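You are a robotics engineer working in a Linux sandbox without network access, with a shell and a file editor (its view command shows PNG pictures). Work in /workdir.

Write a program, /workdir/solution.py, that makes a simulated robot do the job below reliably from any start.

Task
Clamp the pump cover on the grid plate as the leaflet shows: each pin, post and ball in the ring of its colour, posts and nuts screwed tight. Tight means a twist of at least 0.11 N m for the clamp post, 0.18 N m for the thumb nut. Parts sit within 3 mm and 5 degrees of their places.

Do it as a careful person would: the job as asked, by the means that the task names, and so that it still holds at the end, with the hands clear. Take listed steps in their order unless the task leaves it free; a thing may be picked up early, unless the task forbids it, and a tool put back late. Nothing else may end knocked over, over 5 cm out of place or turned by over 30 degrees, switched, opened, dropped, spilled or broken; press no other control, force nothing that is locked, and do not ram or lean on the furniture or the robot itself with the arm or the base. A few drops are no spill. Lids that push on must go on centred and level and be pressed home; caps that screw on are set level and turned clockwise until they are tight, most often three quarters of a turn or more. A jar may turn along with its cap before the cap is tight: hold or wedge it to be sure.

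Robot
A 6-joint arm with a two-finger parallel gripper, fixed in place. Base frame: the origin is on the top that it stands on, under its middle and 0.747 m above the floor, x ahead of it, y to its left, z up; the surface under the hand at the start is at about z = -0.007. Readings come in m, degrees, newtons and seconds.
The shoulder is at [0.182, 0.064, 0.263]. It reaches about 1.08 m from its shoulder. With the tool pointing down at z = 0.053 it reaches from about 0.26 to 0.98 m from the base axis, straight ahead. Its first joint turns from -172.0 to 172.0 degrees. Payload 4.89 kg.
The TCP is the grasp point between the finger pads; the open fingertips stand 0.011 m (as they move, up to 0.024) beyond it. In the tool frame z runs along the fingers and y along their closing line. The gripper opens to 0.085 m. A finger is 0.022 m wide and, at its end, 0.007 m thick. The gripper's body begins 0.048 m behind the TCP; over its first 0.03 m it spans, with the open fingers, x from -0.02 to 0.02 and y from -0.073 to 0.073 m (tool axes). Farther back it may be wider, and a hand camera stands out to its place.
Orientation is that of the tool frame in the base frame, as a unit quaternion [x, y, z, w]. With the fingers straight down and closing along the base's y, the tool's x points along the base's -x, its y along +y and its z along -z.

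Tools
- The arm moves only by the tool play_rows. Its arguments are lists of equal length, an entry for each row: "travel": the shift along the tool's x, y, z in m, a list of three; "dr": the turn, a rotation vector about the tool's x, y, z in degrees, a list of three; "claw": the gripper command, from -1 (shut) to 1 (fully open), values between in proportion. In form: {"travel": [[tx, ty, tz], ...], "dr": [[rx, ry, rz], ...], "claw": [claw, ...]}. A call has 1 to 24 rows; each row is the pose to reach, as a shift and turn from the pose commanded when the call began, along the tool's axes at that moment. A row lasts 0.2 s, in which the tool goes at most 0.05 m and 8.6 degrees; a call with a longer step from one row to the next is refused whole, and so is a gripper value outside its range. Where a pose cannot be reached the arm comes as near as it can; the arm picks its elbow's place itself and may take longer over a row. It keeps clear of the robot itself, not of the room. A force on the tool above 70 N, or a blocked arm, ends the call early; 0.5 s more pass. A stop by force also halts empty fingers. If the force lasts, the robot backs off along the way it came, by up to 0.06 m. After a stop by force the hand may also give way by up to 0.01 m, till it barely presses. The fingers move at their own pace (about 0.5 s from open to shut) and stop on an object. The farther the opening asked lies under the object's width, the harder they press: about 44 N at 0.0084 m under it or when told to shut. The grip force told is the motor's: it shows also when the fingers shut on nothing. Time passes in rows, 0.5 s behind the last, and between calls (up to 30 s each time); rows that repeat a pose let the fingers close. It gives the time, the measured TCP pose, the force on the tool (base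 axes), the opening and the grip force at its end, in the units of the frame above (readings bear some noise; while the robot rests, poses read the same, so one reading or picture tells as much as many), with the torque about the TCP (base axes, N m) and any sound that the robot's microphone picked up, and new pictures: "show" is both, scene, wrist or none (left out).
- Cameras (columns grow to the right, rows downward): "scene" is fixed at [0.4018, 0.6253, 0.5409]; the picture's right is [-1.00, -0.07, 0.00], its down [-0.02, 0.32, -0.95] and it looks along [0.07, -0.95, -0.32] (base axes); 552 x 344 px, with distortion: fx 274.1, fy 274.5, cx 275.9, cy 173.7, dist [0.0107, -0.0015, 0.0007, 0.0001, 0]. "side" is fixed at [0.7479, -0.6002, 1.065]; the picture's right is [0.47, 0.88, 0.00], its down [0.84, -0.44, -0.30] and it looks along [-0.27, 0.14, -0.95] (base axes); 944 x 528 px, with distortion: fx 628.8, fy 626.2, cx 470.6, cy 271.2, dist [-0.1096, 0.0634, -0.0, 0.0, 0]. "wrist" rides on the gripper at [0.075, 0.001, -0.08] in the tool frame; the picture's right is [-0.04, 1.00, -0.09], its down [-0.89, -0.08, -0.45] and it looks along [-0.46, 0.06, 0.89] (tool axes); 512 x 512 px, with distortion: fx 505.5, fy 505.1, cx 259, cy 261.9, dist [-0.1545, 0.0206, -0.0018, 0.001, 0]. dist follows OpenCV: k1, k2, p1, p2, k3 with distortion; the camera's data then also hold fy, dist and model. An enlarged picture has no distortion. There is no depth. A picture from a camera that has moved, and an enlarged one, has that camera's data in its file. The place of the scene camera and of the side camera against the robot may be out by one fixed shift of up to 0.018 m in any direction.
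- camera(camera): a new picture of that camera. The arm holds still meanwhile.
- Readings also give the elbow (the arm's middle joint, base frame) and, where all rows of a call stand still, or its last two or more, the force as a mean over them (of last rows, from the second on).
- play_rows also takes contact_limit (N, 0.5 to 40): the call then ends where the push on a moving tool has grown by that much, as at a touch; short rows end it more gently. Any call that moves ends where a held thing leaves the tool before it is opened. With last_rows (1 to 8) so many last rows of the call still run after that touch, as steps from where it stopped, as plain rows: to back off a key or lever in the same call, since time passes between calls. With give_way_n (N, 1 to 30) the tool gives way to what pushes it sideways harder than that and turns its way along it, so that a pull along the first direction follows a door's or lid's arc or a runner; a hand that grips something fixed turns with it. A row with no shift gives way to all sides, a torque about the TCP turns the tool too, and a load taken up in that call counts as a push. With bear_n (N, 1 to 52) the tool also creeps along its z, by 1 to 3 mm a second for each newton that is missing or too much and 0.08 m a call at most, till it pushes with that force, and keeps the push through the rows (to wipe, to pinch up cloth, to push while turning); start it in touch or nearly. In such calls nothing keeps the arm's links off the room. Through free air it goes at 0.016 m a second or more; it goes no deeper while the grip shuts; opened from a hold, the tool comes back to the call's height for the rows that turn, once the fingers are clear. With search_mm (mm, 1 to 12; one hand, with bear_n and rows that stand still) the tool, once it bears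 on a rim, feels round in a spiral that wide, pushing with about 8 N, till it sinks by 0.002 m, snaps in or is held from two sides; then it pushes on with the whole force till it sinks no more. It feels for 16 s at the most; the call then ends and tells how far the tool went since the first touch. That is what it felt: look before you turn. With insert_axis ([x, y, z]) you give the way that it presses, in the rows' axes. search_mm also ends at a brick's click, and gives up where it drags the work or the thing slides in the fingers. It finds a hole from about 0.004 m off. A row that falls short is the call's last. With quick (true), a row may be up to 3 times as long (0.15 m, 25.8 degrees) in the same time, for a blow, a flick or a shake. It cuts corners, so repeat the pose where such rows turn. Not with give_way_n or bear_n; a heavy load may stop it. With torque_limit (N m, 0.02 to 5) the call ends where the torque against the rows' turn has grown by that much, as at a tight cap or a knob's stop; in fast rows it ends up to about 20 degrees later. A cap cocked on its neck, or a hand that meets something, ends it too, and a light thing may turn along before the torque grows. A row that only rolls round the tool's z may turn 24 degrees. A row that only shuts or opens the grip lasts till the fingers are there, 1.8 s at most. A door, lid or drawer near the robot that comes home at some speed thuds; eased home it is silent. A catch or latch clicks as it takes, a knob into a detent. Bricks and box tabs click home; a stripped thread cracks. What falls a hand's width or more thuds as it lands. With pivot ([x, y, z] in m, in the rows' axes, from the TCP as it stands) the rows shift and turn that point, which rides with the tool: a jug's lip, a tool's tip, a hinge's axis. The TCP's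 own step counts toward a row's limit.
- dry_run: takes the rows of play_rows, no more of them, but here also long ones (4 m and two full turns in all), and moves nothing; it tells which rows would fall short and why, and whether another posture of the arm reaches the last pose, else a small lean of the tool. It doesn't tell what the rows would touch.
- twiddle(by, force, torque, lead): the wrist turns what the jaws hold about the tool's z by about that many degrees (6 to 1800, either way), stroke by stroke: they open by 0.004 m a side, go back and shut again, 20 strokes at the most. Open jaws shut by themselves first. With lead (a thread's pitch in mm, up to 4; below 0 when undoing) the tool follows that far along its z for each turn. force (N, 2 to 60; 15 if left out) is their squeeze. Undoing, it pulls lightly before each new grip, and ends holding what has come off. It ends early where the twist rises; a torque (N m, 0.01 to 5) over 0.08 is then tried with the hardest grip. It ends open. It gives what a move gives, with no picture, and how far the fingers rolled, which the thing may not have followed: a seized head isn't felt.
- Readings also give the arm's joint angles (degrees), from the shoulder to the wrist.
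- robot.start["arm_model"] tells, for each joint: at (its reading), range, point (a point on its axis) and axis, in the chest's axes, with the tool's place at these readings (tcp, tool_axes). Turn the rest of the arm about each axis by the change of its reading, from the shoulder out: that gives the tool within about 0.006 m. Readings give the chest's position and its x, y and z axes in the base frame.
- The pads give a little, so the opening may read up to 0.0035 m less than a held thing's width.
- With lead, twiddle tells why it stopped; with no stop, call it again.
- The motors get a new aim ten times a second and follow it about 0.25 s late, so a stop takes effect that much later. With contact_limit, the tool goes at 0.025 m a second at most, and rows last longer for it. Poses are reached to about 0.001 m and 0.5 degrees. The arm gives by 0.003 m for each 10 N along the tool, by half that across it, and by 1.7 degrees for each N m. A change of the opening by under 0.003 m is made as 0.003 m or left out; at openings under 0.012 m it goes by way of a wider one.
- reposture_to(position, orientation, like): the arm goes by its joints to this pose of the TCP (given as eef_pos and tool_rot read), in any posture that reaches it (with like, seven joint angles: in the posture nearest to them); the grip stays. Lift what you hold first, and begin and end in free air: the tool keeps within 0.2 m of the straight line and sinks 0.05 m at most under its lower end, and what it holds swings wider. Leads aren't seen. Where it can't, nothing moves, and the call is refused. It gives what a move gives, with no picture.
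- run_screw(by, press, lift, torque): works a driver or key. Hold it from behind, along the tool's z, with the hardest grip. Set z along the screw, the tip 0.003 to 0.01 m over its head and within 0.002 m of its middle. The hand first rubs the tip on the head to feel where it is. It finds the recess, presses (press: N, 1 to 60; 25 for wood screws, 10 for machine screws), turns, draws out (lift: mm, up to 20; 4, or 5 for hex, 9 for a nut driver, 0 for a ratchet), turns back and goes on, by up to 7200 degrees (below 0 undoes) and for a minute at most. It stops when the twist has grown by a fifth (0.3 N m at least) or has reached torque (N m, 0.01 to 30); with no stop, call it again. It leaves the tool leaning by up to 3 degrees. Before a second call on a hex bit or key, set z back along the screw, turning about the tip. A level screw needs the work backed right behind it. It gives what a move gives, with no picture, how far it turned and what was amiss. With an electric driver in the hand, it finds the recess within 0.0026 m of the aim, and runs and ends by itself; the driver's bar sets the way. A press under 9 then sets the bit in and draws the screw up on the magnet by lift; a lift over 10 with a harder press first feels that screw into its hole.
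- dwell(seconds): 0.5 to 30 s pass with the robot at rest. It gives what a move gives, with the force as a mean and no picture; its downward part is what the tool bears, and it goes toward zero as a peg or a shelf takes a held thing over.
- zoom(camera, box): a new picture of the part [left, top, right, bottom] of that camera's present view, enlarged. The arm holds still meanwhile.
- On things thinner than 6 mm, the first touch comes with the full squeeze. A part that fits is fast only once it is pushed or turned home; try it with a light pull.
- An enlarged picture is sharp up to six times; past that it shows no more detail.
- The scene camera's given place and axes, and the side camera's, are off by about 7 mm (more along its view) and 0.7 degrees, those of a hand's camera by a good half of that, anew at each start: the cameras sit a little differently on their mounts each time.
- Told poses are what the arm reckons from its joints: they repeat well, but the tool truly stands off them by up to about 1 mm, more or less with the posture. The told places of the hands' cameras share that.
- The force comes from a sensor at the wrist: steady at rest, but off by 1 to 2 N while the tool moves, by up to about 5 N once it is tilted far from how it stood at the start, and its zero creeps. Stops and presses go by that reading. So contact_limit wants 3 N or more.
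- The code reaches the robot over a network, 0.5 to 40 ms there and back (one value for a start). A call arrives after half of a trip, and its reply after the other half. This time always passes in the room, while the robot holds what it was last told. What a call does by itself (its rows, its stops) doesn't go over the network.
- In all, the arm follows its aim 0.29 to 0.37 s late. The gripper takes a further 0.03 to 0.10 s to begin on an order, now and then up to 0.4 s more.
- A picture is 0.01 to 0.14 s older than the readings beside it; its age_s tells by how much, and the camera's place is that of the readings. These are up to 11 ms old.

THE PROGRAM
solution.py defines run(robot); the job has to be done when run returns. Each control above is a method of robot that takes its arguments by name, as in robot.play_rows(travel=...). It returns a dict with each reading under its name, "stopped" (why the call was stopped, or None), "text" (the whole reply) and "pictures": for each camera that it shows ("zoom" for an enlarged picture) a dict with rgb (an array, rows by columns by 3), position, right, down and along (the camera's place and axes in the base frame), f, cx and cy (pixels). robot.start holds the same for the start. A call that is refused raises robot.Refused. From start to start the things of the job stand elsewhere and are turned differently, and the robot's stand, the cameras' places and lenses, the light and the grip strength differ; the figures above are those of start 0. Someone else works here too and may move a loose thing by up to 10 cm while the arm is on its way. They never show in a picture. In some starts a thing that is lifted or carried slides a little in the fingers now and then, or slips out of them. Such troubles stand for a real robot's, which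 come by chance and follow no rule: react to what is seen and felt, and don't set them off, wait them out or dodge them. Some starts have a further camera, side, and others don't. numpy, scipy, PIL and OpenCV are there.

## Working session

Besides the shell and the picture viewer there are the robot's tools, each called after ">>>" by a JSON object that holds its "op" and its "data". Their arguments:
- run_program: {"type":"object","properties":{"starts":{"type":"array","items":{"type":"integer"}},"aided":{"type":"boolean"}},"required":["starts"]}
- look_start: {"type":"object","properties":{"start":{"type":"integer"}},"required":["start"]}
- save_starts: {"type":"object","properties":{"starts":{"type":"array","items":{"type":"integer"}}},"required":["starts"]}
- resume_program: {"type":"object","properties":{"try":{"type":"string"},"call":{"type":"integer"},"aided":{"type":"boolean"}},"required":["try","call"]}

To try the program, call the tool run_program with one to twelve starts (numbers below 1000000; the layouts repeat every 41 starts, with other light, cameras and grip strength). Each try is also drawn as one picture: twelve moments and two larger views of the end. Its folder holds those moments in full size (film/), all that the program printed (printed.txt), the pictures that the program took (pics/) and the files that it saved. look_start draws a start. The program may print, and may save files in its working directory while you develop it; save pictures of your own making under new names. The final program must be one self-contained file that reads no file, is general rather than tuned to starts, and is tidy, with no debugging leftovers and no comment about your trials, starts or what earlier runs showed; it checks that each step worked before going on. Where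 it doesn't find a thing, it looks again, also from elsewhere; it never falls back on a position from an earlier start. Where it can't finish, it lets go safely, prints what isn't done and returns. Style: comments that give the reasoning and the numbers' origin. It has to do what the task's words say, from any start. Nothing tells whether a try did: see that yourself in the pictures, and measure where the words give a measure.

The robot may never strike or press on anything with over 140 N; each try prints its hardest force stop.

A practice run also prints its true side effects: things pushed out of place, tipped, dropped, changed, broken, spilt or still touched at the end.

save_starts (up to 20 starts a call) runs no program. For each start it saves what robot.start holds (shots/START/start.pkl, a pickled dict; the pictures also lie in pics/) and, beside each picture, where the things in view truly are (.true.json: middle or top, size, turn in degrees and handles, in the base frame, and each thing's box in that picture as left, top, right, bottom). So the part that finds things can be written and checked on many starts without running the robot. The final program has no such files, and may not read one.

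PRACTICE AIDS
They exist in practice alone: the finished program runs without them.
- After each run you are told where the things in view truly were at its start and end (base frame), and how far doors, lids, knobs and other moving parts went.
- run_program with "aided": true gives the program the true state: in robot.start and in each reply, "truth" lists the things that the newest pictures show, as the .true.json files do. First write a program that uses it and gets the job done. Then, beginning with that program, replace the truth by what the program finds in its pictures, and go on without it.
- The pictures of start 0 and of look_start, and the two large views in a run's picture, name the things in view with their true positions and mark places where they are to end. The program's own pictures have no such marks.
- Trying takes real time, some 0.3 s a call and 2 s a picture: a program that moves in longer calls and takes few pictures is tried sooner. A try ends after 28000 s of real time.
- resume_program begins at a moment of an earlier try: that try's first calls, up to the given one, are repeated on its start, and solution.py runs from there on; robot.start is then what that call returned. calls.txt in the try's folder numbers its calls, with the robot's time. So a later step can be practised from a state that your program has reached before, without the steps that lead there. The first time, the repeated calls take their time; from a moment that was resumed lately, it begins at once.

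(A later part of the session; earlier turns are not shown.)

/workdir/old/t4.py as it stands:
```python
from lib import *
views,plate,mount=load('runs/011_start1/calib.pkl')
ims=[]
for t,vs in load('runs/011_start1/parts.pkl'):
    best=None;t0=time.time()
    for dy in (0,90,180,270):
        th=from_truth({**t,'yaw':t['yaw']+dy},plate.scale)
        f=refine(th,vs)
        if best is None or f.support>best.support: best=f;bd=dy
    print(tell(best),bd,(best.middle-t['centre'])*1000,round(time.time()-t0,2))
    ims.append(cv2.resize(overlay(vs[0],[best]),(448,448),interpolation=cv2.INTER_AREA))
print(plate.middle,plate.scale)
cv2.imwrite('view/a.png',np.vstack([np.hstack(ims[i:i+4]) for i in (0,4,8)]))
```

```bash
cd /workdir; pgrep -af "t7.p[y]"; tail -40 /tmp/t7.txt | cut -c1-200; wc -l src/*.py
```

```text
6149 timeout 1500 python3 -u t7.py 0
(43, 0) 10s 
(48, 0) 25s [12s] DRAG clamp arm | DRAG clamp arm | DRAG clamp arm | DRAG clamp arm | FAIL the clamp arm cannot be gripped where it lies | DRAG clamp arm | DRAG clamp arm | DRAG clamp arm | DRAG clamp
(13, 0) 17s 
(17, 0) 13s 
  120 src/a_head.py
  171 src/b_arm.py
  101 src/c_view.py
  163 src/d_plate.py
  196 src/e_shapes.py
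  118 src/f_fit.py
  112 src/g_room.py
  233 src/h_find.py
  242 src/i_bench.py
  150 src/j_grip.py
  397 src/k_job.py
 2003 total
```

```bash
cd /workdir; cat src/j_grip.py
```

```text
# --------------------------------------------------------------------- grips

# A place to grip a part, in mm: the jaws close along the frame's y. They meet a long face or
# flank there, or just a spot.
Handle = collections.namedtuple("Handle", "frame width cost spot")
Grip = collections.namedtuple("Grip", "tool width cost")
Transfer = collections.namedtuple("Transfer", "grip gap target")
MAKESHIFT = 130  # the cost of a grip that is good enough only to move a part on the table


def round_handles(z, width, cost=0, spot=False):
    return [Handle(shift(z=z) @ turn("z", spin), width, cost, spot) for spin in range(0, 360, 15)]


def flat_handles(frame, width, cost, spot=False):
    return [Handle(frame @ turn("z", spin), width, cost, spot) for spin in (0, 180)]


def end_handles(bottom, top):
    """By its two ends, for a part that lies so close to something that no finger fits beside it."""
    return flat_handles(shift(z=(bottom + top) / 2) @ turn("x", 90), top - bottom, MAKESHIFT + 60, spot=True)


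POST_HANDLES = (round_handles(20, 21.7) + round_handles(28, 21.7, 25) + round_handles(12, 21.7, MAKESHIFT)
                + round_handles(5, 21.7, MAKESHIFT + 20) + end_handles(-8, 52))
PIN_HANDLES = round_handles(15.5, 18.2) + round_handles(6, 18.2, MAKESHIFT)
HANDLES = {
    "red post": POST_HANDLES,
    "green post": POST_HANDLES,
    "locating pin": PIN_HANDLES + end_handles(-11, 32),
    "rest pin": PIN_HANDLES + end_handles(-11, 22),
    "ball": PIN_HANDLES + round_handles(41.7, 18.8, MAKESHIFT + 40, spot=True) + end_handles(-11, 51),
    "nut": round_handles(14, 25.3) + end_handles(0, 19),
    "clamp arm": [*(h for x in (19, 9, 29, 39) for h in flat_handles(shift(x, 0, 5), 19.6, abs(x - 19))),
                  *(h for x in (-6, 1, 49) for h in flat_handles(shift(x, 0, 5), 19.6, MAKESHIFT)),
                  *(h for y in (0, -6, 6)
                    for h in flat_handles(shift(21.5, y, 5) @ turn("z", 90), 64.6, MAKESHIFT + 2 * abs(y)))],
    "cover": [*round_handles(21.5, 32),
              *(h for x in (0, -35, 35) for h in flat_handles(shift(x, 12, 6), 53.7, MAKESHIFT))],
}
LEAST_ROOM = 0.8 * MM
# How carefully a grip keeps off its neighbours: the margin round them and the jaws' spare opening.
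ROOMY, SNUG, TIGHT = (4 * MM, 12 * MM), (1.5 * MM, 8 * MM), (0.0, 5 * MM)


def tilt_of(tool):
    return math.degrees(math.acos(max(-1.0, min(1.0, -tool[2, 2]))))


def tilt_cost(tool):
    """Squared, so that the quarter turn of a lying part is shared evenly between picking and placing."""
    return tilt_of(tool) ** 2 / 60


def grips_on(part):
    """All the ways to take hold of a part from above, the best first."""
    grips = []
    for handle, lean in itertools.product(HANDLES[part.kind], range(0, 360, 15)):
        axes = (part.frame @ handle.frame @ turn("y", lean))[:3, :3]
        across, closing, along = abs(axes[2])
        if axes[2, 2] > -0.45 or closing > 0.35:  # the hand leans 63 degrees at most, the jaws 20
            continue
        width = handle.width * MM * part.scale
        tool = pose(part.point(*handle.frame[:3, 3]), axes) @ shift(z=6 * MM - finger_reach(width))
        cost = handle.cost + tilt_cost(tool) + 100 * closing
        if handle.spot:  # it has to stay 3.5 mm within the pads, which are 22 mm wide
            grips += [Grip(tool @ shift(aside * MM, 0, -back * MM), width, cost + abs(aside) + 4 * back)
                      for aside in (0, -7, 7) for back in (0, 2.5)]
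            continue
        # The fingertips go 6 mm past the handle, or less where the table is in the way;
        # the bite is how far their lowest corner then reaches below the handle.
        full = 6 * along + 11 * across
        upward = unit(UP - axes[2, 1] * axes[:, 1])  # along the pads, so the part stays midway between them
        grips += [Grip(moved(tool, (full - bite) * MM * upward), width, cost + 0.4 * (full - bite) ** 2)
                  for bite in {full, *(min(full, less) for less in (8.5, 7, 5, 3))}]
    return sorted(grips, key=lambda grip: grip.cost)


def screwing_grips(part):
    """Grips from straight above, all the way round."""
    return [grip for grip in grips_on(part) if grip.cost < 0.01]


def plan_transfer(bench, part, targets, care, makeshift=False, suits=lambda target: True):
    """The best grip that takes the part to one of the target poses that suits, or None.

    Targets are pairs of a thing and a cost.
    """
    margin, spare = care
    here = bench.space(margin, bench.others(part), [part])
    options = {target: (extra, bench.space(margin, bench.others(part), [target])) for target, extra in targets}

    def strain(space, tool, width):
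        """What speaks against this pose of the hand: inf if it doesn't fit, also a hand's breadth higher."""
        stages = (tool, width + spare), (tool, width + 3 * MM), (raised(tool, 0.07), width + spare)
        if any(space.room(*stage) < LEAST_ROOM for stage in stages):
            return np.inf
        return max(0.0, 20 - space.kinematics.solve(tool).slack)

    best, lowest = None, np.inf
    for grip in grips_on(part):
        cheapest = min((extra for extra, _ in options.values()), default=np.inf)
        if grip.cost + cheapest >= lowest or grip.cost >= MAKESHIFT and not makeshift:
            break
        failures = sum(np.allclose(tried, grip.tool, atol=0.3) and length((tried - grip.tool)[:3, 3]) < 0.025
                       for tried in bench.failed_grips)
        cost = grip.cost + 60 * failures + strain(here, grip.tool, grip.width)
        if failures >= 2 or cost >= lowest:
            continue
        hold = inverse(part.frame) @ grip.tool
        for target, (extra, there) in list(options.items()):
            tool = target.frame @ hold
            # With the camera on the upper side it looks along the part, and judges its aim best.
            total = cost + extra + tilt_cost(tool) + 5 * (1 - tool[2, 0])
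            if total >= lowest or tilt_of(tool) > 63:
                continue
            total += strain(there, tool, grip.width)
            if total < lowest and suits(target):
                best, lowest = Transfer(grip, grip.width + spare, target), total
            elif total < lowest:
                del options[target]
    return best


def seat_targets(seat):
    """The poses to put a part in; a clamp arm goes a degree against the way that its nut will drag it."""
    spins = range(0, 360, 15) if seat.kind in ROUND else [1 if seat.kind == "clamp arm" else 0]
    return [(seat.at(seat.frame @ turn("z", spin)), 0) for spin in spins]


def parking_places(bench, part):
    """Poses for a part on clear stretches of the table in easy reach, with their costs."""
    plate = bench.plate
    x, y = np.meshgrid(np.arange(-0.4, 0.4, 0.02), np.arange(-0.24, 0.24, 0.02))
    places = apply(plate.frame, np.column_stack([x.ravel(), y.ravel(), 0 * x.ravel()]))
    places = places[Delaunay(np.array(bench.ground)[:, :2]).find_simplex(places[:, :2]) >= 0]
    places[:, 2] = plate.table
    fences = np.array(bench.screens + fences_of(bench.others(part))
                      + [fence(spot[None]) for spot in bench.unexplained])
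    free = np.array([clearance(as_balls(place[None]), fences) for place in places])
    awkward = np.maximum(abs(np.linalg.norm(places, axis=1) - 0.6) - 0.17, 0)
    costs = 1000 * np.maximum(0.07 - free, 0) + 500 * awkward + 40 * np.linalg.norm(places - part.middle, axis=1)
    chosen = []
    for index in np.argsort(costs):
        if len(chosen) < 3 and all(length(places[index] - places[other]) > 0.06 for other in chosen):
            chosen.append(index)
    rests = RESTS[part.kind][:2]
    targets = [(part.at(turn("z", yaw) @ rest).resting(places[index], plate.table), costs[index] + 80 * rank)
               for index in chosen for rank, rest in enumerate(rests) for yaw in range(0, 360, 30)]
    return [(target, cost) for target, cost in targets if clearance(as_balls(target.skeleton), fences) > 10 * MM]
```

```bash
cd /workdir; cat src/k_job.py
```

```text
# ------------------------------------------------------------------- the job

# Thread pitch in mm, and the twist in N m that the task calls tight.
Thread = collections.namedtuple("Thread", "pitch tight")
THREADS = {"red post": Thread(1.5, 0.11), "green post": Thread(1.5, 0.11), "nut": Thread(1.25, 0.18)}
FIRM = 0.26  # the twist aimed at: well over both, and about what the pads can pass on
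# How high above its seat, in mm, each part first meets its hole, pin or stud.
LEAD_IN = {"red post": 8, "green post": 8, "ball": 11, "rest pin": 11, "locating pin": 11,
           "cover": 10, "clamp arm": 18, "nut": 8}
PUSH_FITS = ("ball", "rest pin", "locating pin")
GIVE = 0.3 * MM  # how far the arm yields to each newton along the tool


def leaflet_steps(plate):
    """Each part in its seat, in the leaflet's order, placed by the rings as they are on this plate."""
    def seat(kind, point, height=0, yaw=0.0):
        return Thing(kind, pose(point + height * MM * plate.scale * UP) @ turn("z", yaw), plate.scale)

    rings = {colour: plate.holes[holes] for colour, holes in plate.rings.items()}
    (red,), (green,), (white,), (yellow,) = (rings[colour] for colour in ("red", "green", "white", "yellow"))
    middle, along = rings["blue"].mean(0), rings["blue"][1] - rings["blue"][0]
    along *= np.sign(np.cross(along, yellow - middle)[2])  # the cover's wide side lies on the rest pin
    return [seat("green post", green), seat("red post", red),
            seat("ball", white), seat("rest pin", yellow), *(seat("locating pin", hole) for hole in rings["blue"]),
            seat("cover", middle, 22, bearing(along)),
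            *(seat("clamp arm", post, 34, bearing(middle - post)) for post in (green, red)),
            *(seat("nut", post, 44) for post in (green, red))]


def misfit(part, seat):
    """How far a part is from its seat: sideways, upward, and turned (degrees)."""
    offset = part.point() - seat.point()
    twist = 0.0 if part.kind in ROUND else abs(wrapped(bearing(part.frame[:3, 0]) - bearing(seat.frame[:3, 0])))
    return length(offset[:2]), offset[2], max(twist, angle_between(part.axis, UP))


class Hand:
    """Takes hold of parts, carries them and lets them go."""

    def __init__(self, bench):
        self.bench, self.arm = bench, bench.arm
        self.load = None  # the part held, posed in the tool frame
        self.width = self.gap = 0.0
        self.tare = np.zeros(3)

    def holds(self):
        """The pads give, so a held part reads up to 3.5 mm narrower than it is."""
        return -4 * MM < self.arm.opening - self.width < 2.5 * MM

    def check_hold(self):
        if not self.holds():
            kind, self.load = self.load.kind, None
            raise Setback(f"the {kind} is not in the fingers")

    def hover_over(self, part, tool, gap):
        """Bring the open fingers above a part, and see where exactly it is from there."""
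        arm = self.arm
        arm.gap = self.gap = gap
        tips = apply(tool, hand_balls(round(gap, 3))[:, :3])[:, 2].min()
        if not self.bench.travel(raised(tool, max(part.skeleton[:, 2].max() - tips, 15 * MM) + 4 * MM)):
            raise Setback(f"no way to the {part.kind}")
        view = arm.close_up(part.surroundings(8 * MM))
        seen = refine(part, [view], 3 * MM, (3 * MM, 3 * MM, 1e-6, 1e-5, 1e-5, 0.1), others=self.bench.others(part))
        snap('hover', [view], [seen]); dbg(' hover', tell(seen), (seen.middle - part.middle) * 1000)  #DEV
        if seen.support < PRESENT:
            self.bench.lose(part)
        return seen

    def lower_onto(self, tool):
        """Go down to a grip in two stages; the second makes up for what the first one missed."""
        arm = self.arm
        arm.move(raised(tool, arm.tool[2, 3] - tool[2, 3] - 2 * MM))
        if arm.move(raised(tool, 4 * MM), 4 * MM, contact_limit=5):
            arm.move(tool, 1.5 * MM, contact_limit=5)
        dbg(' lowered', (arm.tool - tool)[:3, 3] * 1000)  #DEV
        if length((arm.tool - tool)[:3, 3]) > 2.5 * MM:
            raise Setback("the fingers met something on their way down")

    def pick(self, part, transfer):
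        arm, grip = self.arm, transfer.grip
        self.bench.failed_grips.append(grip.tool)  # until it has held
        seen = self.hover_over(part, grip.tool, transfer.gap)
        if part.kind in ROUND and abs(part.axis[2]) > 0.99:  # it has no turn to follow
            seen = part.at(moved(part.frame, seen.point() - part.point()))
        self.lower_onto(seen.frame @ inverse(part.frame) @ grip.tool)
        arm.set_gap(max(grip.width - 11 * MM, SHUT))  # the full squeeze, yet jaws that miss stop before they wedge
        self.bench.loose.remove(part)
        # The jaws centre the part and square it up; along the pads it stays where it lay.
        planned = inverse(grip.tool) @ part.frame
        offset = apply(inverse(arm.tool), seen.middle) - part.at(planned).middle
        self.load, self.width = part.at(moved(planned, offset * (1, 0, 1))), grip.width
        dbg(' gripped', arm.opening, grip.width, arm.reading['grasp_force'])  #DEV
        self.check_hold()
        if not arm.move(raised(arm.tool, 10 * MM), 3 * MM, contact_limit=20):
            self.load = None
            raise Setback(f"the {part.kind} did not come up at a light pull")
        self.bench.failed_grips.pop()
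        under = TRAVEL_ROOM - clearance(as_balls(seen.skeleton), SLAB[None])
        if under > 0:  # the robot's slab overhangs the table, so draw the part out before lifting it
            arm.move(moved(arm.tool, 2 * under * heading(bearing(seen.middle))), 5 * MM, contact_limit=10)

    def carry(self, target, height):
        goal = raised(target.frame, height) @ inverse(self.load.frame)
        arrived = self.bench.travel(goal, self.load.skeleton[::3])
        self.check_hold()
        if not arrived:
            raise Setback(f"no way for the {target.kind}")
        self.tare = self.arm.force

    def look_at_load(self):
        """See how the part sits in the fingers: between the pads it can slide and swivel."""
        arm, load = self.arm, self.load
        view = arm.close_up(apply(arm.tool, load.surroundings(10 * MM)))
        part = load.at(view.tool @ load.frame)
        sight, closing = unit(part.middle - view.eye), view.tool[:3, 1]
        axes = np.column_stack([np.cross(closing, sight), closing, sight])
        # One picture tells the distance poorly, so that is left as known unless the part has slid.
        fit = refine(part, [view], 1.5 * MM, (2 * MM, 0.3 * MM, 0.2 * MM, 0.003, 0.02, 0.003), axes)
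        if fit.support < LIKELY or length(fit.middle - part.middle) > 1.2 * MM:
            pads = view.tool @ shift(z=finger_reach(self.width) - 8 * MM)
            slid = [part.at(pads @ shift(x * MM, 0, z * MM) @ turn("y", swivel) @ inverse(pads) @ part.frame)
                    for x in range(-6, 7, 2) for z in range(-4, 11, 2) for swivel in range(-24, 25, 6)]
            slid.sort(key=lambda guess: -support(guess, [view], within=1.0 * MM))
            fits = [refine(guess, [view], 2 * MM, (3 * MM, 0.3 * MM, 3 * MM, 0.003, 0.15, 0.003), axes)
                    for guess in [fit] + slid[:5]]
            dbg(' slid?', fit.support, [f.support for f in fits])  #DEV
            fit = max(fits, key=lambda other: other.support)
        self.load = load.at(inverse(view.tool) @ fit.frame)
        snap('hand', [view], [fit]); dbg(' in hand', (self.load.middle - load.middle) * 1000, rotation_vector(self.load.frame[:3, :3] @ load.frame[:3, :3].T), fit.support)  #DEV
        if fit.support < PRESENT:
            raise Setback(f"the {load.kind} has shifted too far in the fingers")

    def height_over(self, target):
        return (self.arm.tool @ self.load.frame)[2, 3] - target.frame[2, 3]

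    def bring_down(self, target, lead_in):
        """Carry the part over the target and lower it until it touches something."""
        arm = self.arm
        self.carry(target, lead_in + 15 * MM)
        self.look_at_load()
        tool = target.frame @ inverse(self.load.frame)
        if self.bench.space().room(tool, self.width, leeway=1) < -MM:
            raise Setback(f"as the {target.kind} now sits in the fingers, they have no room")
        for height in (6 * MM, 2.5 * MM):
            arm.move(raised(tool, lead_in + height), 4 * MM, rest=1)
        dbg(' over', (arm.tool - tool)[:3, 3] * 1000)  #DEV
        arm.move(raised(arm.tool, -self.height_over(target) - 4 * MM), 1 * MM, contact_limit=4)
        dbg(' touched', (arm.tool - tool)[:3, 3] * 1000)  #DEV
        self.check_hold()

    def ease(self):
        """Take the push off, so that the hand doesn't spring forward when it opens."""
        self.arm.stand()
        for _ in range(3):
            push = (self.arm.force - self.tare) @ self.arm.tool[:3, :3]
            dbg(' push', push)  #DEV
            if length(push) < 5:
                break
            self.arm.move(self.arm.tool @ pose(GIVE * push * (0.5, 0.5, 0.9)), 2 * MM, rest=2)

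    def insert(self, target, push):
        """Set the part into its hole or onto its pins; a threaded one is left at its thread's start."""
        arm, lead_in = self.arm, LEAD_IN[target.kind] * MM * target.scale
        self.bring_down(target, lead_in)
        if self.height_over(target) > 2 * MM:
            arm.stand(8, bear_n=8, search_mm=3, insert_axis=(-arm.tool[2, :3]).tolist())
            dbg(' searched', ((arm.tool @ self.load.frame) - target.frame)[:3, 3] * 1000)  #DEV
        if target.kind not in THREADS:
            if self.height_over(target) > lead_in - 2 * MM:
                raise Setback(f"the {target.kind} did not find its seat")
            if target.kind in PUSH_FITS or self.height_over(target) > 2 * MM:
                depth = max(self.height_over(target), 0) + push * GIVE
                arm.move(raised(arm.tool, -depth), 1 * MM, contact_limit=push)
                dbg(' pressed', ((arm.tool @ self.load.frame) - target.frame)[:3, 3] * 1000)  #DEV
        self.ease()

    def tighten(self):
        """Turn what is between the jaws clockwise, step by step; returns the greatest twist felt.

        This has to come last, since twiddle ends by rolling back a few degrees.
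        """
        arm = self.arm
        start = arm.tool @ turn("z", min(0, 100 - arm.kinematics.solve(arm.tool).angles[5]))  # room to roll
        arm.move(start)
        zero, twist = arm.twist, 0.0
        arm.set_gap(SHUT)
        # A strong grip gains 0.3 N m in a degree, so the first steps are half of one. A weak grip
        # slips, and bites best once in each 30 degrees of the knurl.
        for roll in np.geomspace(8.5, 48, 30) - 8:
            arm.move(start @ turn("z", roll))
            twist = max(twist, arm.twist - zero)
            if twist > FIRM:
                break
        dbg(' tightened', roll, twist, arm.reading['joint angles'][-1], arm.reading['grasp_force'])  #DEV
        return twist

    def let_go(self):
        self.load = None
        self.arm.set_gap(max(self.gap, self.arm.opening + 4 * MM))
        self.withdraw()

    def withdraw(self):
        self.arm.move(raised(self.arm.tool, 55 * MM), 12 * MM)

    def park(self, target):
        self.bring_down(target, 0.0)
        self.ease()
        self.let_go()
        self.bench.loose.append(target)

    def drag(self, part):
        """Draw a part that no grip reaches toward the open, with the shut fingers' tips on its top."""
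        arm, bench = self.arm, self.bench
        fences = np.array(bench.screens + fences_of(bench.others(part)))
        way = max(circle(24), key=lambda way: clearance(as_balls(part.skeleton + 10 * MM * way), fences))
        body = part.hulls[0]
        top = shift(*body.mean(0)[:2], body[:, 2].max())
        tools = [top @ turn("z", bearing(way) + yaw) @ turn("y", 180 + lean) @ shift(z=-finger_reach(SHUT))
                 for lean in (0, -15, 15) for yaw in (0, 180, 90, 270)]
        tools = [tool for tool in tools if bench.space().room(raised(tool, 5 * MM), SHUT) > 0]
        arm.set_gap(SHUT)
        if not tools or not bench.travel(raised(tools[0], 15 * MM)):
            raise Setback(f"the {part.kind} is out of reach")
        arm.move(raised(tools[0], -3 * MM), 1 * MM, contact_limit=4)
        arm.move(moved(arm.tool, 18 * MM * way), 2 * MM, contact_limit=12)  # a round part rolls half as far
        self.withdraw()

    def free(self):
        """After a setback: lay down what is still held, and get clear of the table."""
        if self.load is not None and self.holds():
            self.withdraw()
            places = parking_places(self.bench, self.load.at(self.arm.tool @ self.load.frame))
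            space = self.bench.space(2 * MM)
            for target, _ in sorted(places, key=lambda place: place[1]):
                if space.room(raised(target.frame @ inverse(self.load.frame), 2 * MM), self.gap) > 0:
                    with contextlib.suppress(Setback):
                        self.carry(target, 25 * MM)
                        self.arm.move(raised(self.arm.tool, -30 * MM), 1.5 * MM, contact_limit=4)
                    break
        self.let_go()


class Fitter:
    """Works through the leaflet's steps, checking each before the next."""

    ATTEMPTS = 7

    def __init__(self, robot):
        self.arm = Arm(robot)
        self.bench = Bench(self.arm)
        self.hand = Hand(self.bench)

    def move_aside(self, part, cares=(ROOMY, SNUG, TIGHT), seat=None):
        """Lay a part down where it has room, and from where it can go on to its seat; tells if it could."""
        def leads_on(target):
            after = copy.copy(self.bench)
            after.loose = [target if thing is part else thing for thing in after.loose]
            return seat is None or plan_transfer(after, target, seat_targets(seat), SNUG) is not None

        places = parking_places(self.bench, part)
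        for care in cares:
            transfer = plan_transfer(self.bench, part, places, care, makeshift=True, suits=leads_on)
            if transfer:
                dbg('aside', tell(part), '->', tell(transfer.target), care, tilt_of(transfer.grip.tool))  #DEV
                self.hand.pick(part, transfer)
                self.hand.park(transfer.target)
                return True
        return False

    def dislodge(self, part):
        """Get a part that is hemmed in a step nearer to being gripped."""
        bench = self.bench
        neighbours = [other for other in bench.loose if other is not part and other.kind != "holder"
                      and other.distance(part.skeleton).min() < 0.05]
        if not (self.move_aside(part) or any(self.move_aside(bench.measure(other)) for other in neighbours)):
            dbg('drag', tell(part))  #DEV
            self.hand.drag(part)

    def make_room(self, seat, part):
        """Move loose parts off the seat, and out of the circle that the fingers sweep in screwing."""
        bench = self.bench
        sweep = screwing_grips(seat) if seat.kind in THREADS else []
        for other in [thing for thing in bench.loose if thing is not part and thing.kind != "holder"]:
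            space = bench.space(5 * MM, [other])
            if (clearance(as_balls(seat.skeleton), np.array(fences_of([other]))) < 3 * MM
                    or any(-np.inf < space.room(grip.tool, grip.width + 12 * MM) < 2 * MM for grip in sweep)):
                other = bench.measure(other)
                if not self.move_aside(other):
                    self.dislodge(other)
                    raise Setback(f"the {other.kind} is still in the way")

    def fetch(self, seat):
        """Pick up a part for this seat, if need be by way of a better place; returns its target."""
        bench = self.bench
        targets = seat_targets(seat)
        for _ in range(4):
            parts = [thing for thing in bench.loose if thing.kind == seat.kind]
            if not parts:
                raise Setback(f"no {seat.kind} was found")
            part = min(parts, key=lambda thing: length(thing.middle - seat.middle))
            self.make_room(seat, part)
            part = bench.measure(part)
            for cares in ((ROOMY, SNUG), (TIGHT,)):
                transfers = (plan_transfer(bench, part, targets, care) for care in cares)
                transfer = next(filter(None, transfers), None)
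                if transfer:
                    dbg('fetch', tell(part), 'gap', transfer.gap - transfer.grip.width, 'tilt', tilt_of(transfer.grip.tool), 'cost', transfer.grip.cost)  #DEV
                    self.hand.pick(part, transfer)
                    return transfer.target
                if self.move_aside(part, cares, seat):
                    break
            else:
                self.dislodge(part)
        raise Setback(f"the {seat.kind} cannot be gripped where it lies")

    def screw(self, seat, part):
        """Run a post or nut down onto its seat and tighten it; tells whether it is tight."""
        arm, hand, thread = self.arm, self.hand, THREADS[seat.kind]
        grip = min(screwing_grips(part), key=lambda grip: abs(arm.kinematics.solve(grip.tool).angles[5]))
        seen = hand.hover_over(part, grip.tool, grip.width + 10 * MM)
        hand.lower_onto(moved(grip.tool, seen.point() - part.point()))
        lead = thread.pitch * seat.scale
        left = 360 * (max(misfit(part, seat)[1], 0) / (lead * MM) + 2)  # two turns spare, for the thread to catch
        while left > 30:
            reply = arm.twiddle(min(left, 1080), 1.2 * thread.tight, lead)
            left -= max(reply.get("fingers rolled", 0), 150)
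            if reply["stopped"]:
                break
        twist = hand.tighten()
        hand.let_go()
        return twist > thread.tight + 0.03  # the wrist's sensor is off by a few hundredths

    def bring(self, seat, attempt):
        """Put a part on this seat, unless one is already caught in the thread there; returns it."""
        bench, hand = self.bench, self.hand
        for part in bench.loose:
            aside, height, _ = misfit(part, seat)
            if part.kind == seat.kind and seat.kind in THREADS and aside < 2 * MM and height < 5 * MM:
                return part
        hand.insert(self.fetch(seat), push=min(20 + 5 * attempt, 40))
        bench.loose.append(seat.at(raised(seat.frame, hand.height_over(seat))))
        hand.let_go()
        return bench.loose[-1]

    def fit(self, seat, attempt):
        bench = self.bench
        bench.take_stock()
        dbg(f"=== {seat.kind} attempt {attempt} at {self.arm.reading['time_s']:.0f}s, real {time.time() - T0:.0f}s")  #DEV
        part = self.bring(seat, attempt)
        for _ in range(3):
            tight = seat.kind not in THREADS or self.screw(seat, part)
            bench.loose[bench.loose.index(part)] = part = bench.inspect(seat, part)
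            aside, height, turned = misfit(part, seat)
            centred = aside < 2 * MM and turned < 2.5
            if centred and tight and height < 2 * MM:
                bench.loose.remove(part)
                bench.fitted.append(seat)
                return
            if not centred or seat.kind not in THREADS:
                break
        raise Setback(f"the {seat.kind} does not sit right")

    def persist(self, step):
        """Try a step until it works, freeing the hand after each setback."""
        for attempt in range(self.ATTEMPTS):
            try:
                return step(attempt)
            except Setback as trouble:
                print(f"Setback: {trouble}.")
                dbg('SETBACK', trouble)  #DEV
                self.hand.free()
        raise Setback(f"the same step failed {self.ATTEMPTS} times")

    def work(self):
        bench = self.bench
        self.arm.rise(HIGH)
        self.persist(lambda attempt: bench.set_up())
        for seat in leaflet_steps(bench.plate):
            self.persist(functools.partial(self.fit, seat))
        # Tightening the nuts may have dragged these along, and the hand has worked close to the ball.
        for seat in bench.fitted:
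            if seat.kind in ("ball", "cover", "clamp arm"):
                aside, height, turned = misfit(bench.inspect(seat, seat), seat)
                if max(aside, height) > 3 * MM or turned > 5:
                    raise Setback(f"the {seat.kind} has moved off its place")


def run(robot):
    fitter = Fitter(robot)
    try:
        fitter.work()
        print("The cover is clamped.")
    except (Setback, robot.Refused) as trouble:
        left = collections.Counter(KIT[:-1]) - collections.Counter(seat.kind for seat in fitter.bench.fitted)
        print(f"Not done: {trouble}. Still to be fitted: {', '.join(left.elements()) or 'nothing'}.")
        fitter.hand.free()
    fitter.arm.rise(HIGH)
```

```bash
cd /workdir; cat src/i_bench.py; cat t7.py
```

```text
# ------------------------------------------------------------- the bench's map

KIT = ["red post", "green post", "ball", "rest pin", "locating pin", "locating pin", "cover",
       "clamp arm", "clamp arm", "nut", "nut", "holder"]
PRESENT = 0.45  # the support below which a part is not where it was thought to be


class Bench:
    """What is known of the things on the table, and the looking that keeps it true."""

    def __init__(self, arm):
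        self.arm = arm
        self.plate = None
        self.screens = [SLAB]  # fences round what is tall enough to block the view
        self.loose, self.fitted = [], []
        self.ground = []  # points known to be on the table
        self.unexplained = []  # spots where something shows that is no part of the kit
        self.failed_grips = []

    def others(self, thing=None):
        """All that is known, but for this thing."""
        return [self.plate.body, *(other for other in self.loose + self.fitted if other is not thing)]

    def space(self, margin=0.0, things=None, gripped=()):
        """The room round these things, by default all. The jaws may reach a little under what they grip."""
        if self.plate is None:
            return Space(self.arm.kinematics, 0.0, self.screens)
        fences = fences_of(self.others() if things is None else things, margin) + fences_of(gripped, -2 * MM)
        return Space(self.arm.kinematics, self.plate.table, self.screens + fences)

    def missing(self):
        known = collections.Counter(thing.kind for thing in self.loose + self.fitted)
        return list(collections.Counter(KIT) - known)

    def travel(self, goal, load=None):
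        """Take the tool to the goal round all that is known; tells whether it got there."""
        route = self.space().route(self.arm.tool, goal, max(self.arm.gap, self.arm.opening), load)
        return bool(route) and self.arm.follow(route + [goal] * 2)

    def face(self, target, height=HIGH, side=None, lean=0, suits=lambda sight: True):
        """Aim the camera at a target, along a line of sight that suits; tells whether it could.

        `side` is the hand's turn from facing away from the base, `lean` its tilt toward the
        base; both are wishes, and give way to what is in reach and in clear sight.
        """
        arm, space = self.arm, self.space()
        arm.gap = FULL_OPENING
        yaw = bearing(-arm.tool[:3, 0]) if side is None else bearing(target) + side
        changes = itertools.product(range(-165, 181, 15), range(-30, 31, 10), np.arange(height, HIGH + MM, 0.07))
        tries = 0
        for swing, tip, level in sorted(changes, key=lambda c: abs(c[0]) / 25 + abs(c[1]) / 10 + c[2] / 0.02):
            tool = shift(z=level) @ turn("z", yaw + swing) @ turn("y", 180 + lean + tip)
            camera = arm.view_from(tool)
            tool = moved(tool, target - camera.on_level(camera.centre * (1, 0.85), target[2]))
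            eye = arm.view_from(tool).eye
            sight = as_balls(np.linspace(target + 0.04 * unit(eye - target), eye, 30), 0.02)
            if (angle_between(eye - target, UP) > 60 or clearance(sight, np.array(self.screens)) < 0
                    or not suits(unit(target - eye)) or space.room(tool, FULL_OPENING) < 2 * TRAVEL_ROOM):
                continue
            if self.travel(tool):
                return True
            tries += 1
            if tries == 6:
                break
        dbg('cannot face', target, tries)  #DEV
        return False

    def close_ups(self, points, height=None):
        """Enlarged pictures of these points from two sides, by default from about 0.2 m."""
        target = points.mean(0)
        height = height or target[2] + 0.11
        if not self.face(target, height):
            raise Setback("no clear view")
        views = [self.arm.close_up(points)]
        # A part's long edges tell its height only between views that differ across them.
        first, lengthwise = unit(target - views[0].eye), np.linalg.svd(points - target, full_matrices=False)[2][0]
        if (self.face(target, height, suits=lambda sight: length(np.cross(sight - first, lengthwise)) > 0.45)
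                or self.face(target, height, suits=lambda sight: length(sight - first) > 0.45)):
            views.append(self.arm.close_up(points))
        return views

    def find_plate(self):
        for radius, turned in itertools.product((0.6, 0.85, 0.4), (-25, -50, 0, -75, 25, 50, -100, 75)):
            if not self.face(radius * heading(turned), side=0):
                continue
            plate, holes = guess_plate(self.arm.picture())
            for lean in (10, -5):  # a plate seen in part is misplaced, so centre on it and look again
                if holes < 15 or not self.face(plate.middle, side=0, lean=lean):
                    break
                view = self.arm.picture()
                plate, holes = guess_plate(view)
                if holes < 31:  # a grid that is out by a row or a column has 30 at most
                    continue
                plate.rings = read_rings(view, plate)
                if plate.rings:
                    self.plate = plate
                    return
        raise Setback("the grid plate was not found")

    def find_leaflet(self):
        """The leaflet stands along one of the plate's long sides, most likely the yellow ring's."""
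        plate = self.plate
        likely = np.sign(GRID[plate.rings["yellow"][0], 1] + 0.5)
        for (count, lean), side in itertools.product(((4, -30), (7, -10)), (likely, -likely)):
            views = []
            for x in np.linspace(-0.2, 0.2, count):
                target = apply(plate.frame, (x, side * 0.33, 0.15))
                if self.face(target, side=bearing(side * plate.frame[:3, 1]) - bearing(target), lean=lean):
                    views.append(self.arm.picture())
            planes = leaflet_fence(views, plate, side)
            if planes is not None:
                self.screens.append(planes)
                return views, side
        raise Setback("the leaflet's stand was not found, so the arm cannot keep clear of it")

    def calibrate(self):
        """Measure the plate, and the camera's seat on the hand, from views that differ in every way."""
        plate, sightings = self.plate, []
        mount, miss = np.eye(4), np.inf
        for height, side, lean in [(0.3, 0, 20), (0.2, 0, -15), (0.16, 70, 0), (0.3, 150, 0), (0.16, -70, 0),
                                   (0.11, 0, 10), (0.25, -140, 10), (0.2, 35, 20), (0.2, -35, -20), (0.25, 110, -10)]:
            if len(sightings) == 6 or not self.face(plate.middle, height, side, lean):
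                continue
            view = self.arm.close_up(plate.around_holes(15 * MM).reshape(-1, 3))
            holes, pixels = hole_pixels(view, plate, 12 * MM)
            if len(holes) >= 12:
                sightings.append((view, holes, pixels))
            if len(sightings) >= 2:
                plate, mount, miss = adjust(plate, sightings)
        dbg('calib', [len(s[1]) for s in sightings], plate.middle, bearing(plate.frame[:3, 0]), plate.scale, miss)  #DEV
        if len(sightings) < 4 or miss > 0.15 * MM:
            raise Setback("the plate's holes could not be measured")
        plate.rings, self.plate = self.plate.rings, plate
        self.arm.mount_error = self.arm.mount_error @ mount
        return mount

    def set_up(self):
        self.plate, self.screens = None, [SLAB]
        self.find_plate()
        views, side = self.find_leaflet()
        mount = self.calibrate()
        for view in views:
            view.frame = view.frame @ mount
        truer = leaflet_fence(views, self.plate, side)
        self.screens[1] = self.screens[1] if truer is None else truer
        self.ground = list(self.plate.body.hulls[0])

    def survey(self, side, spread):
        """Picture the table; drop what is no longer at its place, and examine what is new."""
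        plate, views = self.plate, []
        for y, xs in ((-0.13, np.linspace(-0.36, 0.36, 5)), (0.13, np.linspace(0.36, -0.36, 5))):
            for x in xs:
                if self.face(apply(plate.frame, (spread * x, spread * y, 0)), side=side):
                    views.append(self.arm.picture())
        if len(views) < 3:
            return
        survey = Survey(views, plate, self.screens)
        keep(f"survey{int(self.arm.reading['time_s'])}", dict(views=views, plate=plate, screens=self.screens))  #DEV
        shown = [(thing, survey.best_views(thing.middle)) for thing in self.loose]
        self.loose = [thing for thing, pair in shown
                      if not pair or refine(thing, pair, others=self.others(thing)).support > LIKELY]
        tried = self.unexplained = []
        while self.missing() and len(tried) < 30:
            # The survey cannot see what has fallen onto the fitted parts, so look there early on.
            spots = list(survey.spots(self.loose + self.fitted))
            spots[6:6] = [np.append(thing.middle[:2], plate.middle[2]) for thing in self.fitted]
            spots = [spot for spot in spots if all(length(spot - other) > 15 * MM for other in tried)]
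            if not spots:
                break
            thing = self.examine(spots[0], survey)
            dbg('spot', spots[0], thing and tell(thing), DBG.get('all'))  #DEV
            if thing is None:
                tried.append(spots[0])
            else:
                self.loose.append(thing)
                self.ground.append(thing.middle)

    def examine(self, spot, survey):
        kinds = self.missing()
        if "holder" in kinds:  # large and only an obstacle, so the survey's own pictures will do
            kinds.remove("holder")
            views = survey.best_views(spot)
            holder = hunt("holder", [0], views, spot, self.plate, self.others(), UPRIGHT) if views else None
            # The plate's corners and holes can pass for it, too.
            if holder and holder.support > SURE and self.plate.body.distance(holder.middle) > 0.03:
                return holder.resting(holder.middle, self.plate.table)
        try:
            views = self.close_ups(spot + circle(12) * 0.07, HIGH) if kinds else None
        except Setback:
            return None
        keep(f"spot{int(self.arm.reading['time_s'])}", dict(views=views, spot=spot))  #DEV
        return self.seek(kinds, views, spot, self.others()) if views else None

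    def seek(self, kinds, views, spot, others):
        """A part of these kinds at the spot: on the table or the plate, or else on what is fitted there."""
        level = self.plate.middle[2]
        tops = [thing.skeleton[:, 2].max() for thing in self.fitted
                if thing in others and length((thing.middle - spot)[:2]) < 0.06]
        levels = np.arange(level, max(tops, default=level) + 5 * MM, 20 * MM)
        found = (identify(kinds, views, np.append(spot[:2], z), self.plate, others) for z in levels)
        return next(filter(None, found), None)

    def take_stock(self):
        """Find all of the kit; what is hidden from one side is sought from another, and farther out."""
        for side, spread in ((0, 1.0), (120, 1.3), (-120, 0.8)):
            if set(self.missing()) - {"holder"}:
                self.survey(side, spread)

    def lose(self, part):
        self.loose = [thing for thing in self.loose if thing is not part]
        raise Setback(f"the {part.kind} is no longer where it was")

    def measure(self, part):
        """A loose part's exact pose from a fresh, close look, entered in the map."""
        views, others = self.close_ups(part.surroundings(12 * MM)), self.others(part)
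        fit = refine(part, views, 3 * MM, others=others)
        if fit.support < SURE or not plausible(fit, views, others):
            fit = self.seek([part.kind], views, part.middle, others)
        snap('measure', views, [fit] if fit else [])  #DEV
        if fit is None:
            self.lose(part)
        dbg('measured', tell(fit), (fit.middle - part.middle) * 1000)  #DEV
        self.loose[self.loose.index(part)] = part = fit.trued()
        return part

    def inspect(self, seat, known):
        """The part on this seat, `known` in the map, measured against the holes round it."""
        views = [anchored(view, self.plate) for view in self.close_ups(seat.surroundings(28 * MM))]
        others = self.others(known)
        part, *proud = (refine(seat.at(raised(seat.frame, height * MM)), views, spread=UPRIGHT, others=others)
                        for height in (0, 4, 8))
        for rival in proud:
            if rival.support > part.support + 0.05:
                part = rival
        if part.support < SURE:
            askew = self.seek([seat.kind], views, seat.middle, others)
            if askew and askew.support > part.support + 0.1:
                part = askew
        snap('seat', views, [part], others); dbg('inspect', tell(part), (part.point() - seat.point()) * 1000, misfit(part, seat)[2])  #DEV
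        if part.support < LIKELY:
            raise Setback(f"the {seat.kind} is not on its seat")
        return part
"""whole-job planning on scrambled layouts: random attitudes and shifts of up to 10 cm"""
from t4 import *
import lib; lib.dbg=lambda *a:None
def drag(s,part):
    fences=np.array(s.b.screens+fences_of(s.b.others(part)))
    way=max(circle(24),key=lambda way:clearance(as_balls(part.skeleton+.01*way),fences))
    s.b.loose[s.b.loose.index(part)]=part.at(moved(part.frame,.009*way)); s.log.append('DRAG '+part.kind)
FakeHand.drag=drag
def job(a):
    s,seed=a; b=bench_of(s); rng=np.random.default_rng(seed*100+s); pl=b.plate
    for i,p in enumerate(b.loose):
        if p.kind=='holder' or rng.random()<.4: continue
        for _ in range(50):
            rest=RESTS[p.kind][rng.integers(len(RESTS[p.kind]))] if p.kind!='cover' else np.eye(4)
            if p.kind=='ball' and rest[2,2]<-.9: continue
            q=Thing(p.kind,turn('z',rng.uniform(0,360))@rest,pl.scale).resting(p.middle+heading(rng.uniform(0,360))*rng.uniform(0,.1),pl.table)
            l=apply(inverse(pl.frame),q.skeleton)
            if (abs(l[:,:2])<np.array([.112,.082])*pl.scale).all(): q=q.resting(q.middle,pl.middle[2])
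            if clearance(as_balls(q.skeleton+UP*.001),np.array(b.screens+fences_of(b.others(p))))>0 and all(q.distance(o.skeleton).min()>0 for o in b.loose if o is not p) and length(q.middle)<1.03: b.loose[i]=q; break
    F=object.__new__(Fitter); F.bench=b; F.hand=FakeHand(b); t0=time.time(); out=[]
    for seat in leaflet_steps(b.plate):
        F.hand.log=[]; t1=time.time()
        for k in range(3):
            try: F.fetch(seat); break
            except Setback as e: F.hand.log.append('FAIL '+str(e))
        b.fitted.append(seat)
        if len(F.hand.log)>5 or any(l[:4] in('FAIL','DRAG') or l.endswith('h-1') for l in F.hand.log) or time.time()-t1>25: out.append(f'[{time.time()-t1:.0f}s] '+' | '.join(F.hand.log))
    return f'{a} {time.time()-t0:.0f}s '+'\n    '.join(out)
if __name__=='__main__':
    from multiprocessing import Pool
    for l in Pool(2).imap_unordered(job,[(s,int(k)) for k in sys.argv[1:] for s in FILES]): print(l,flush=True)
```

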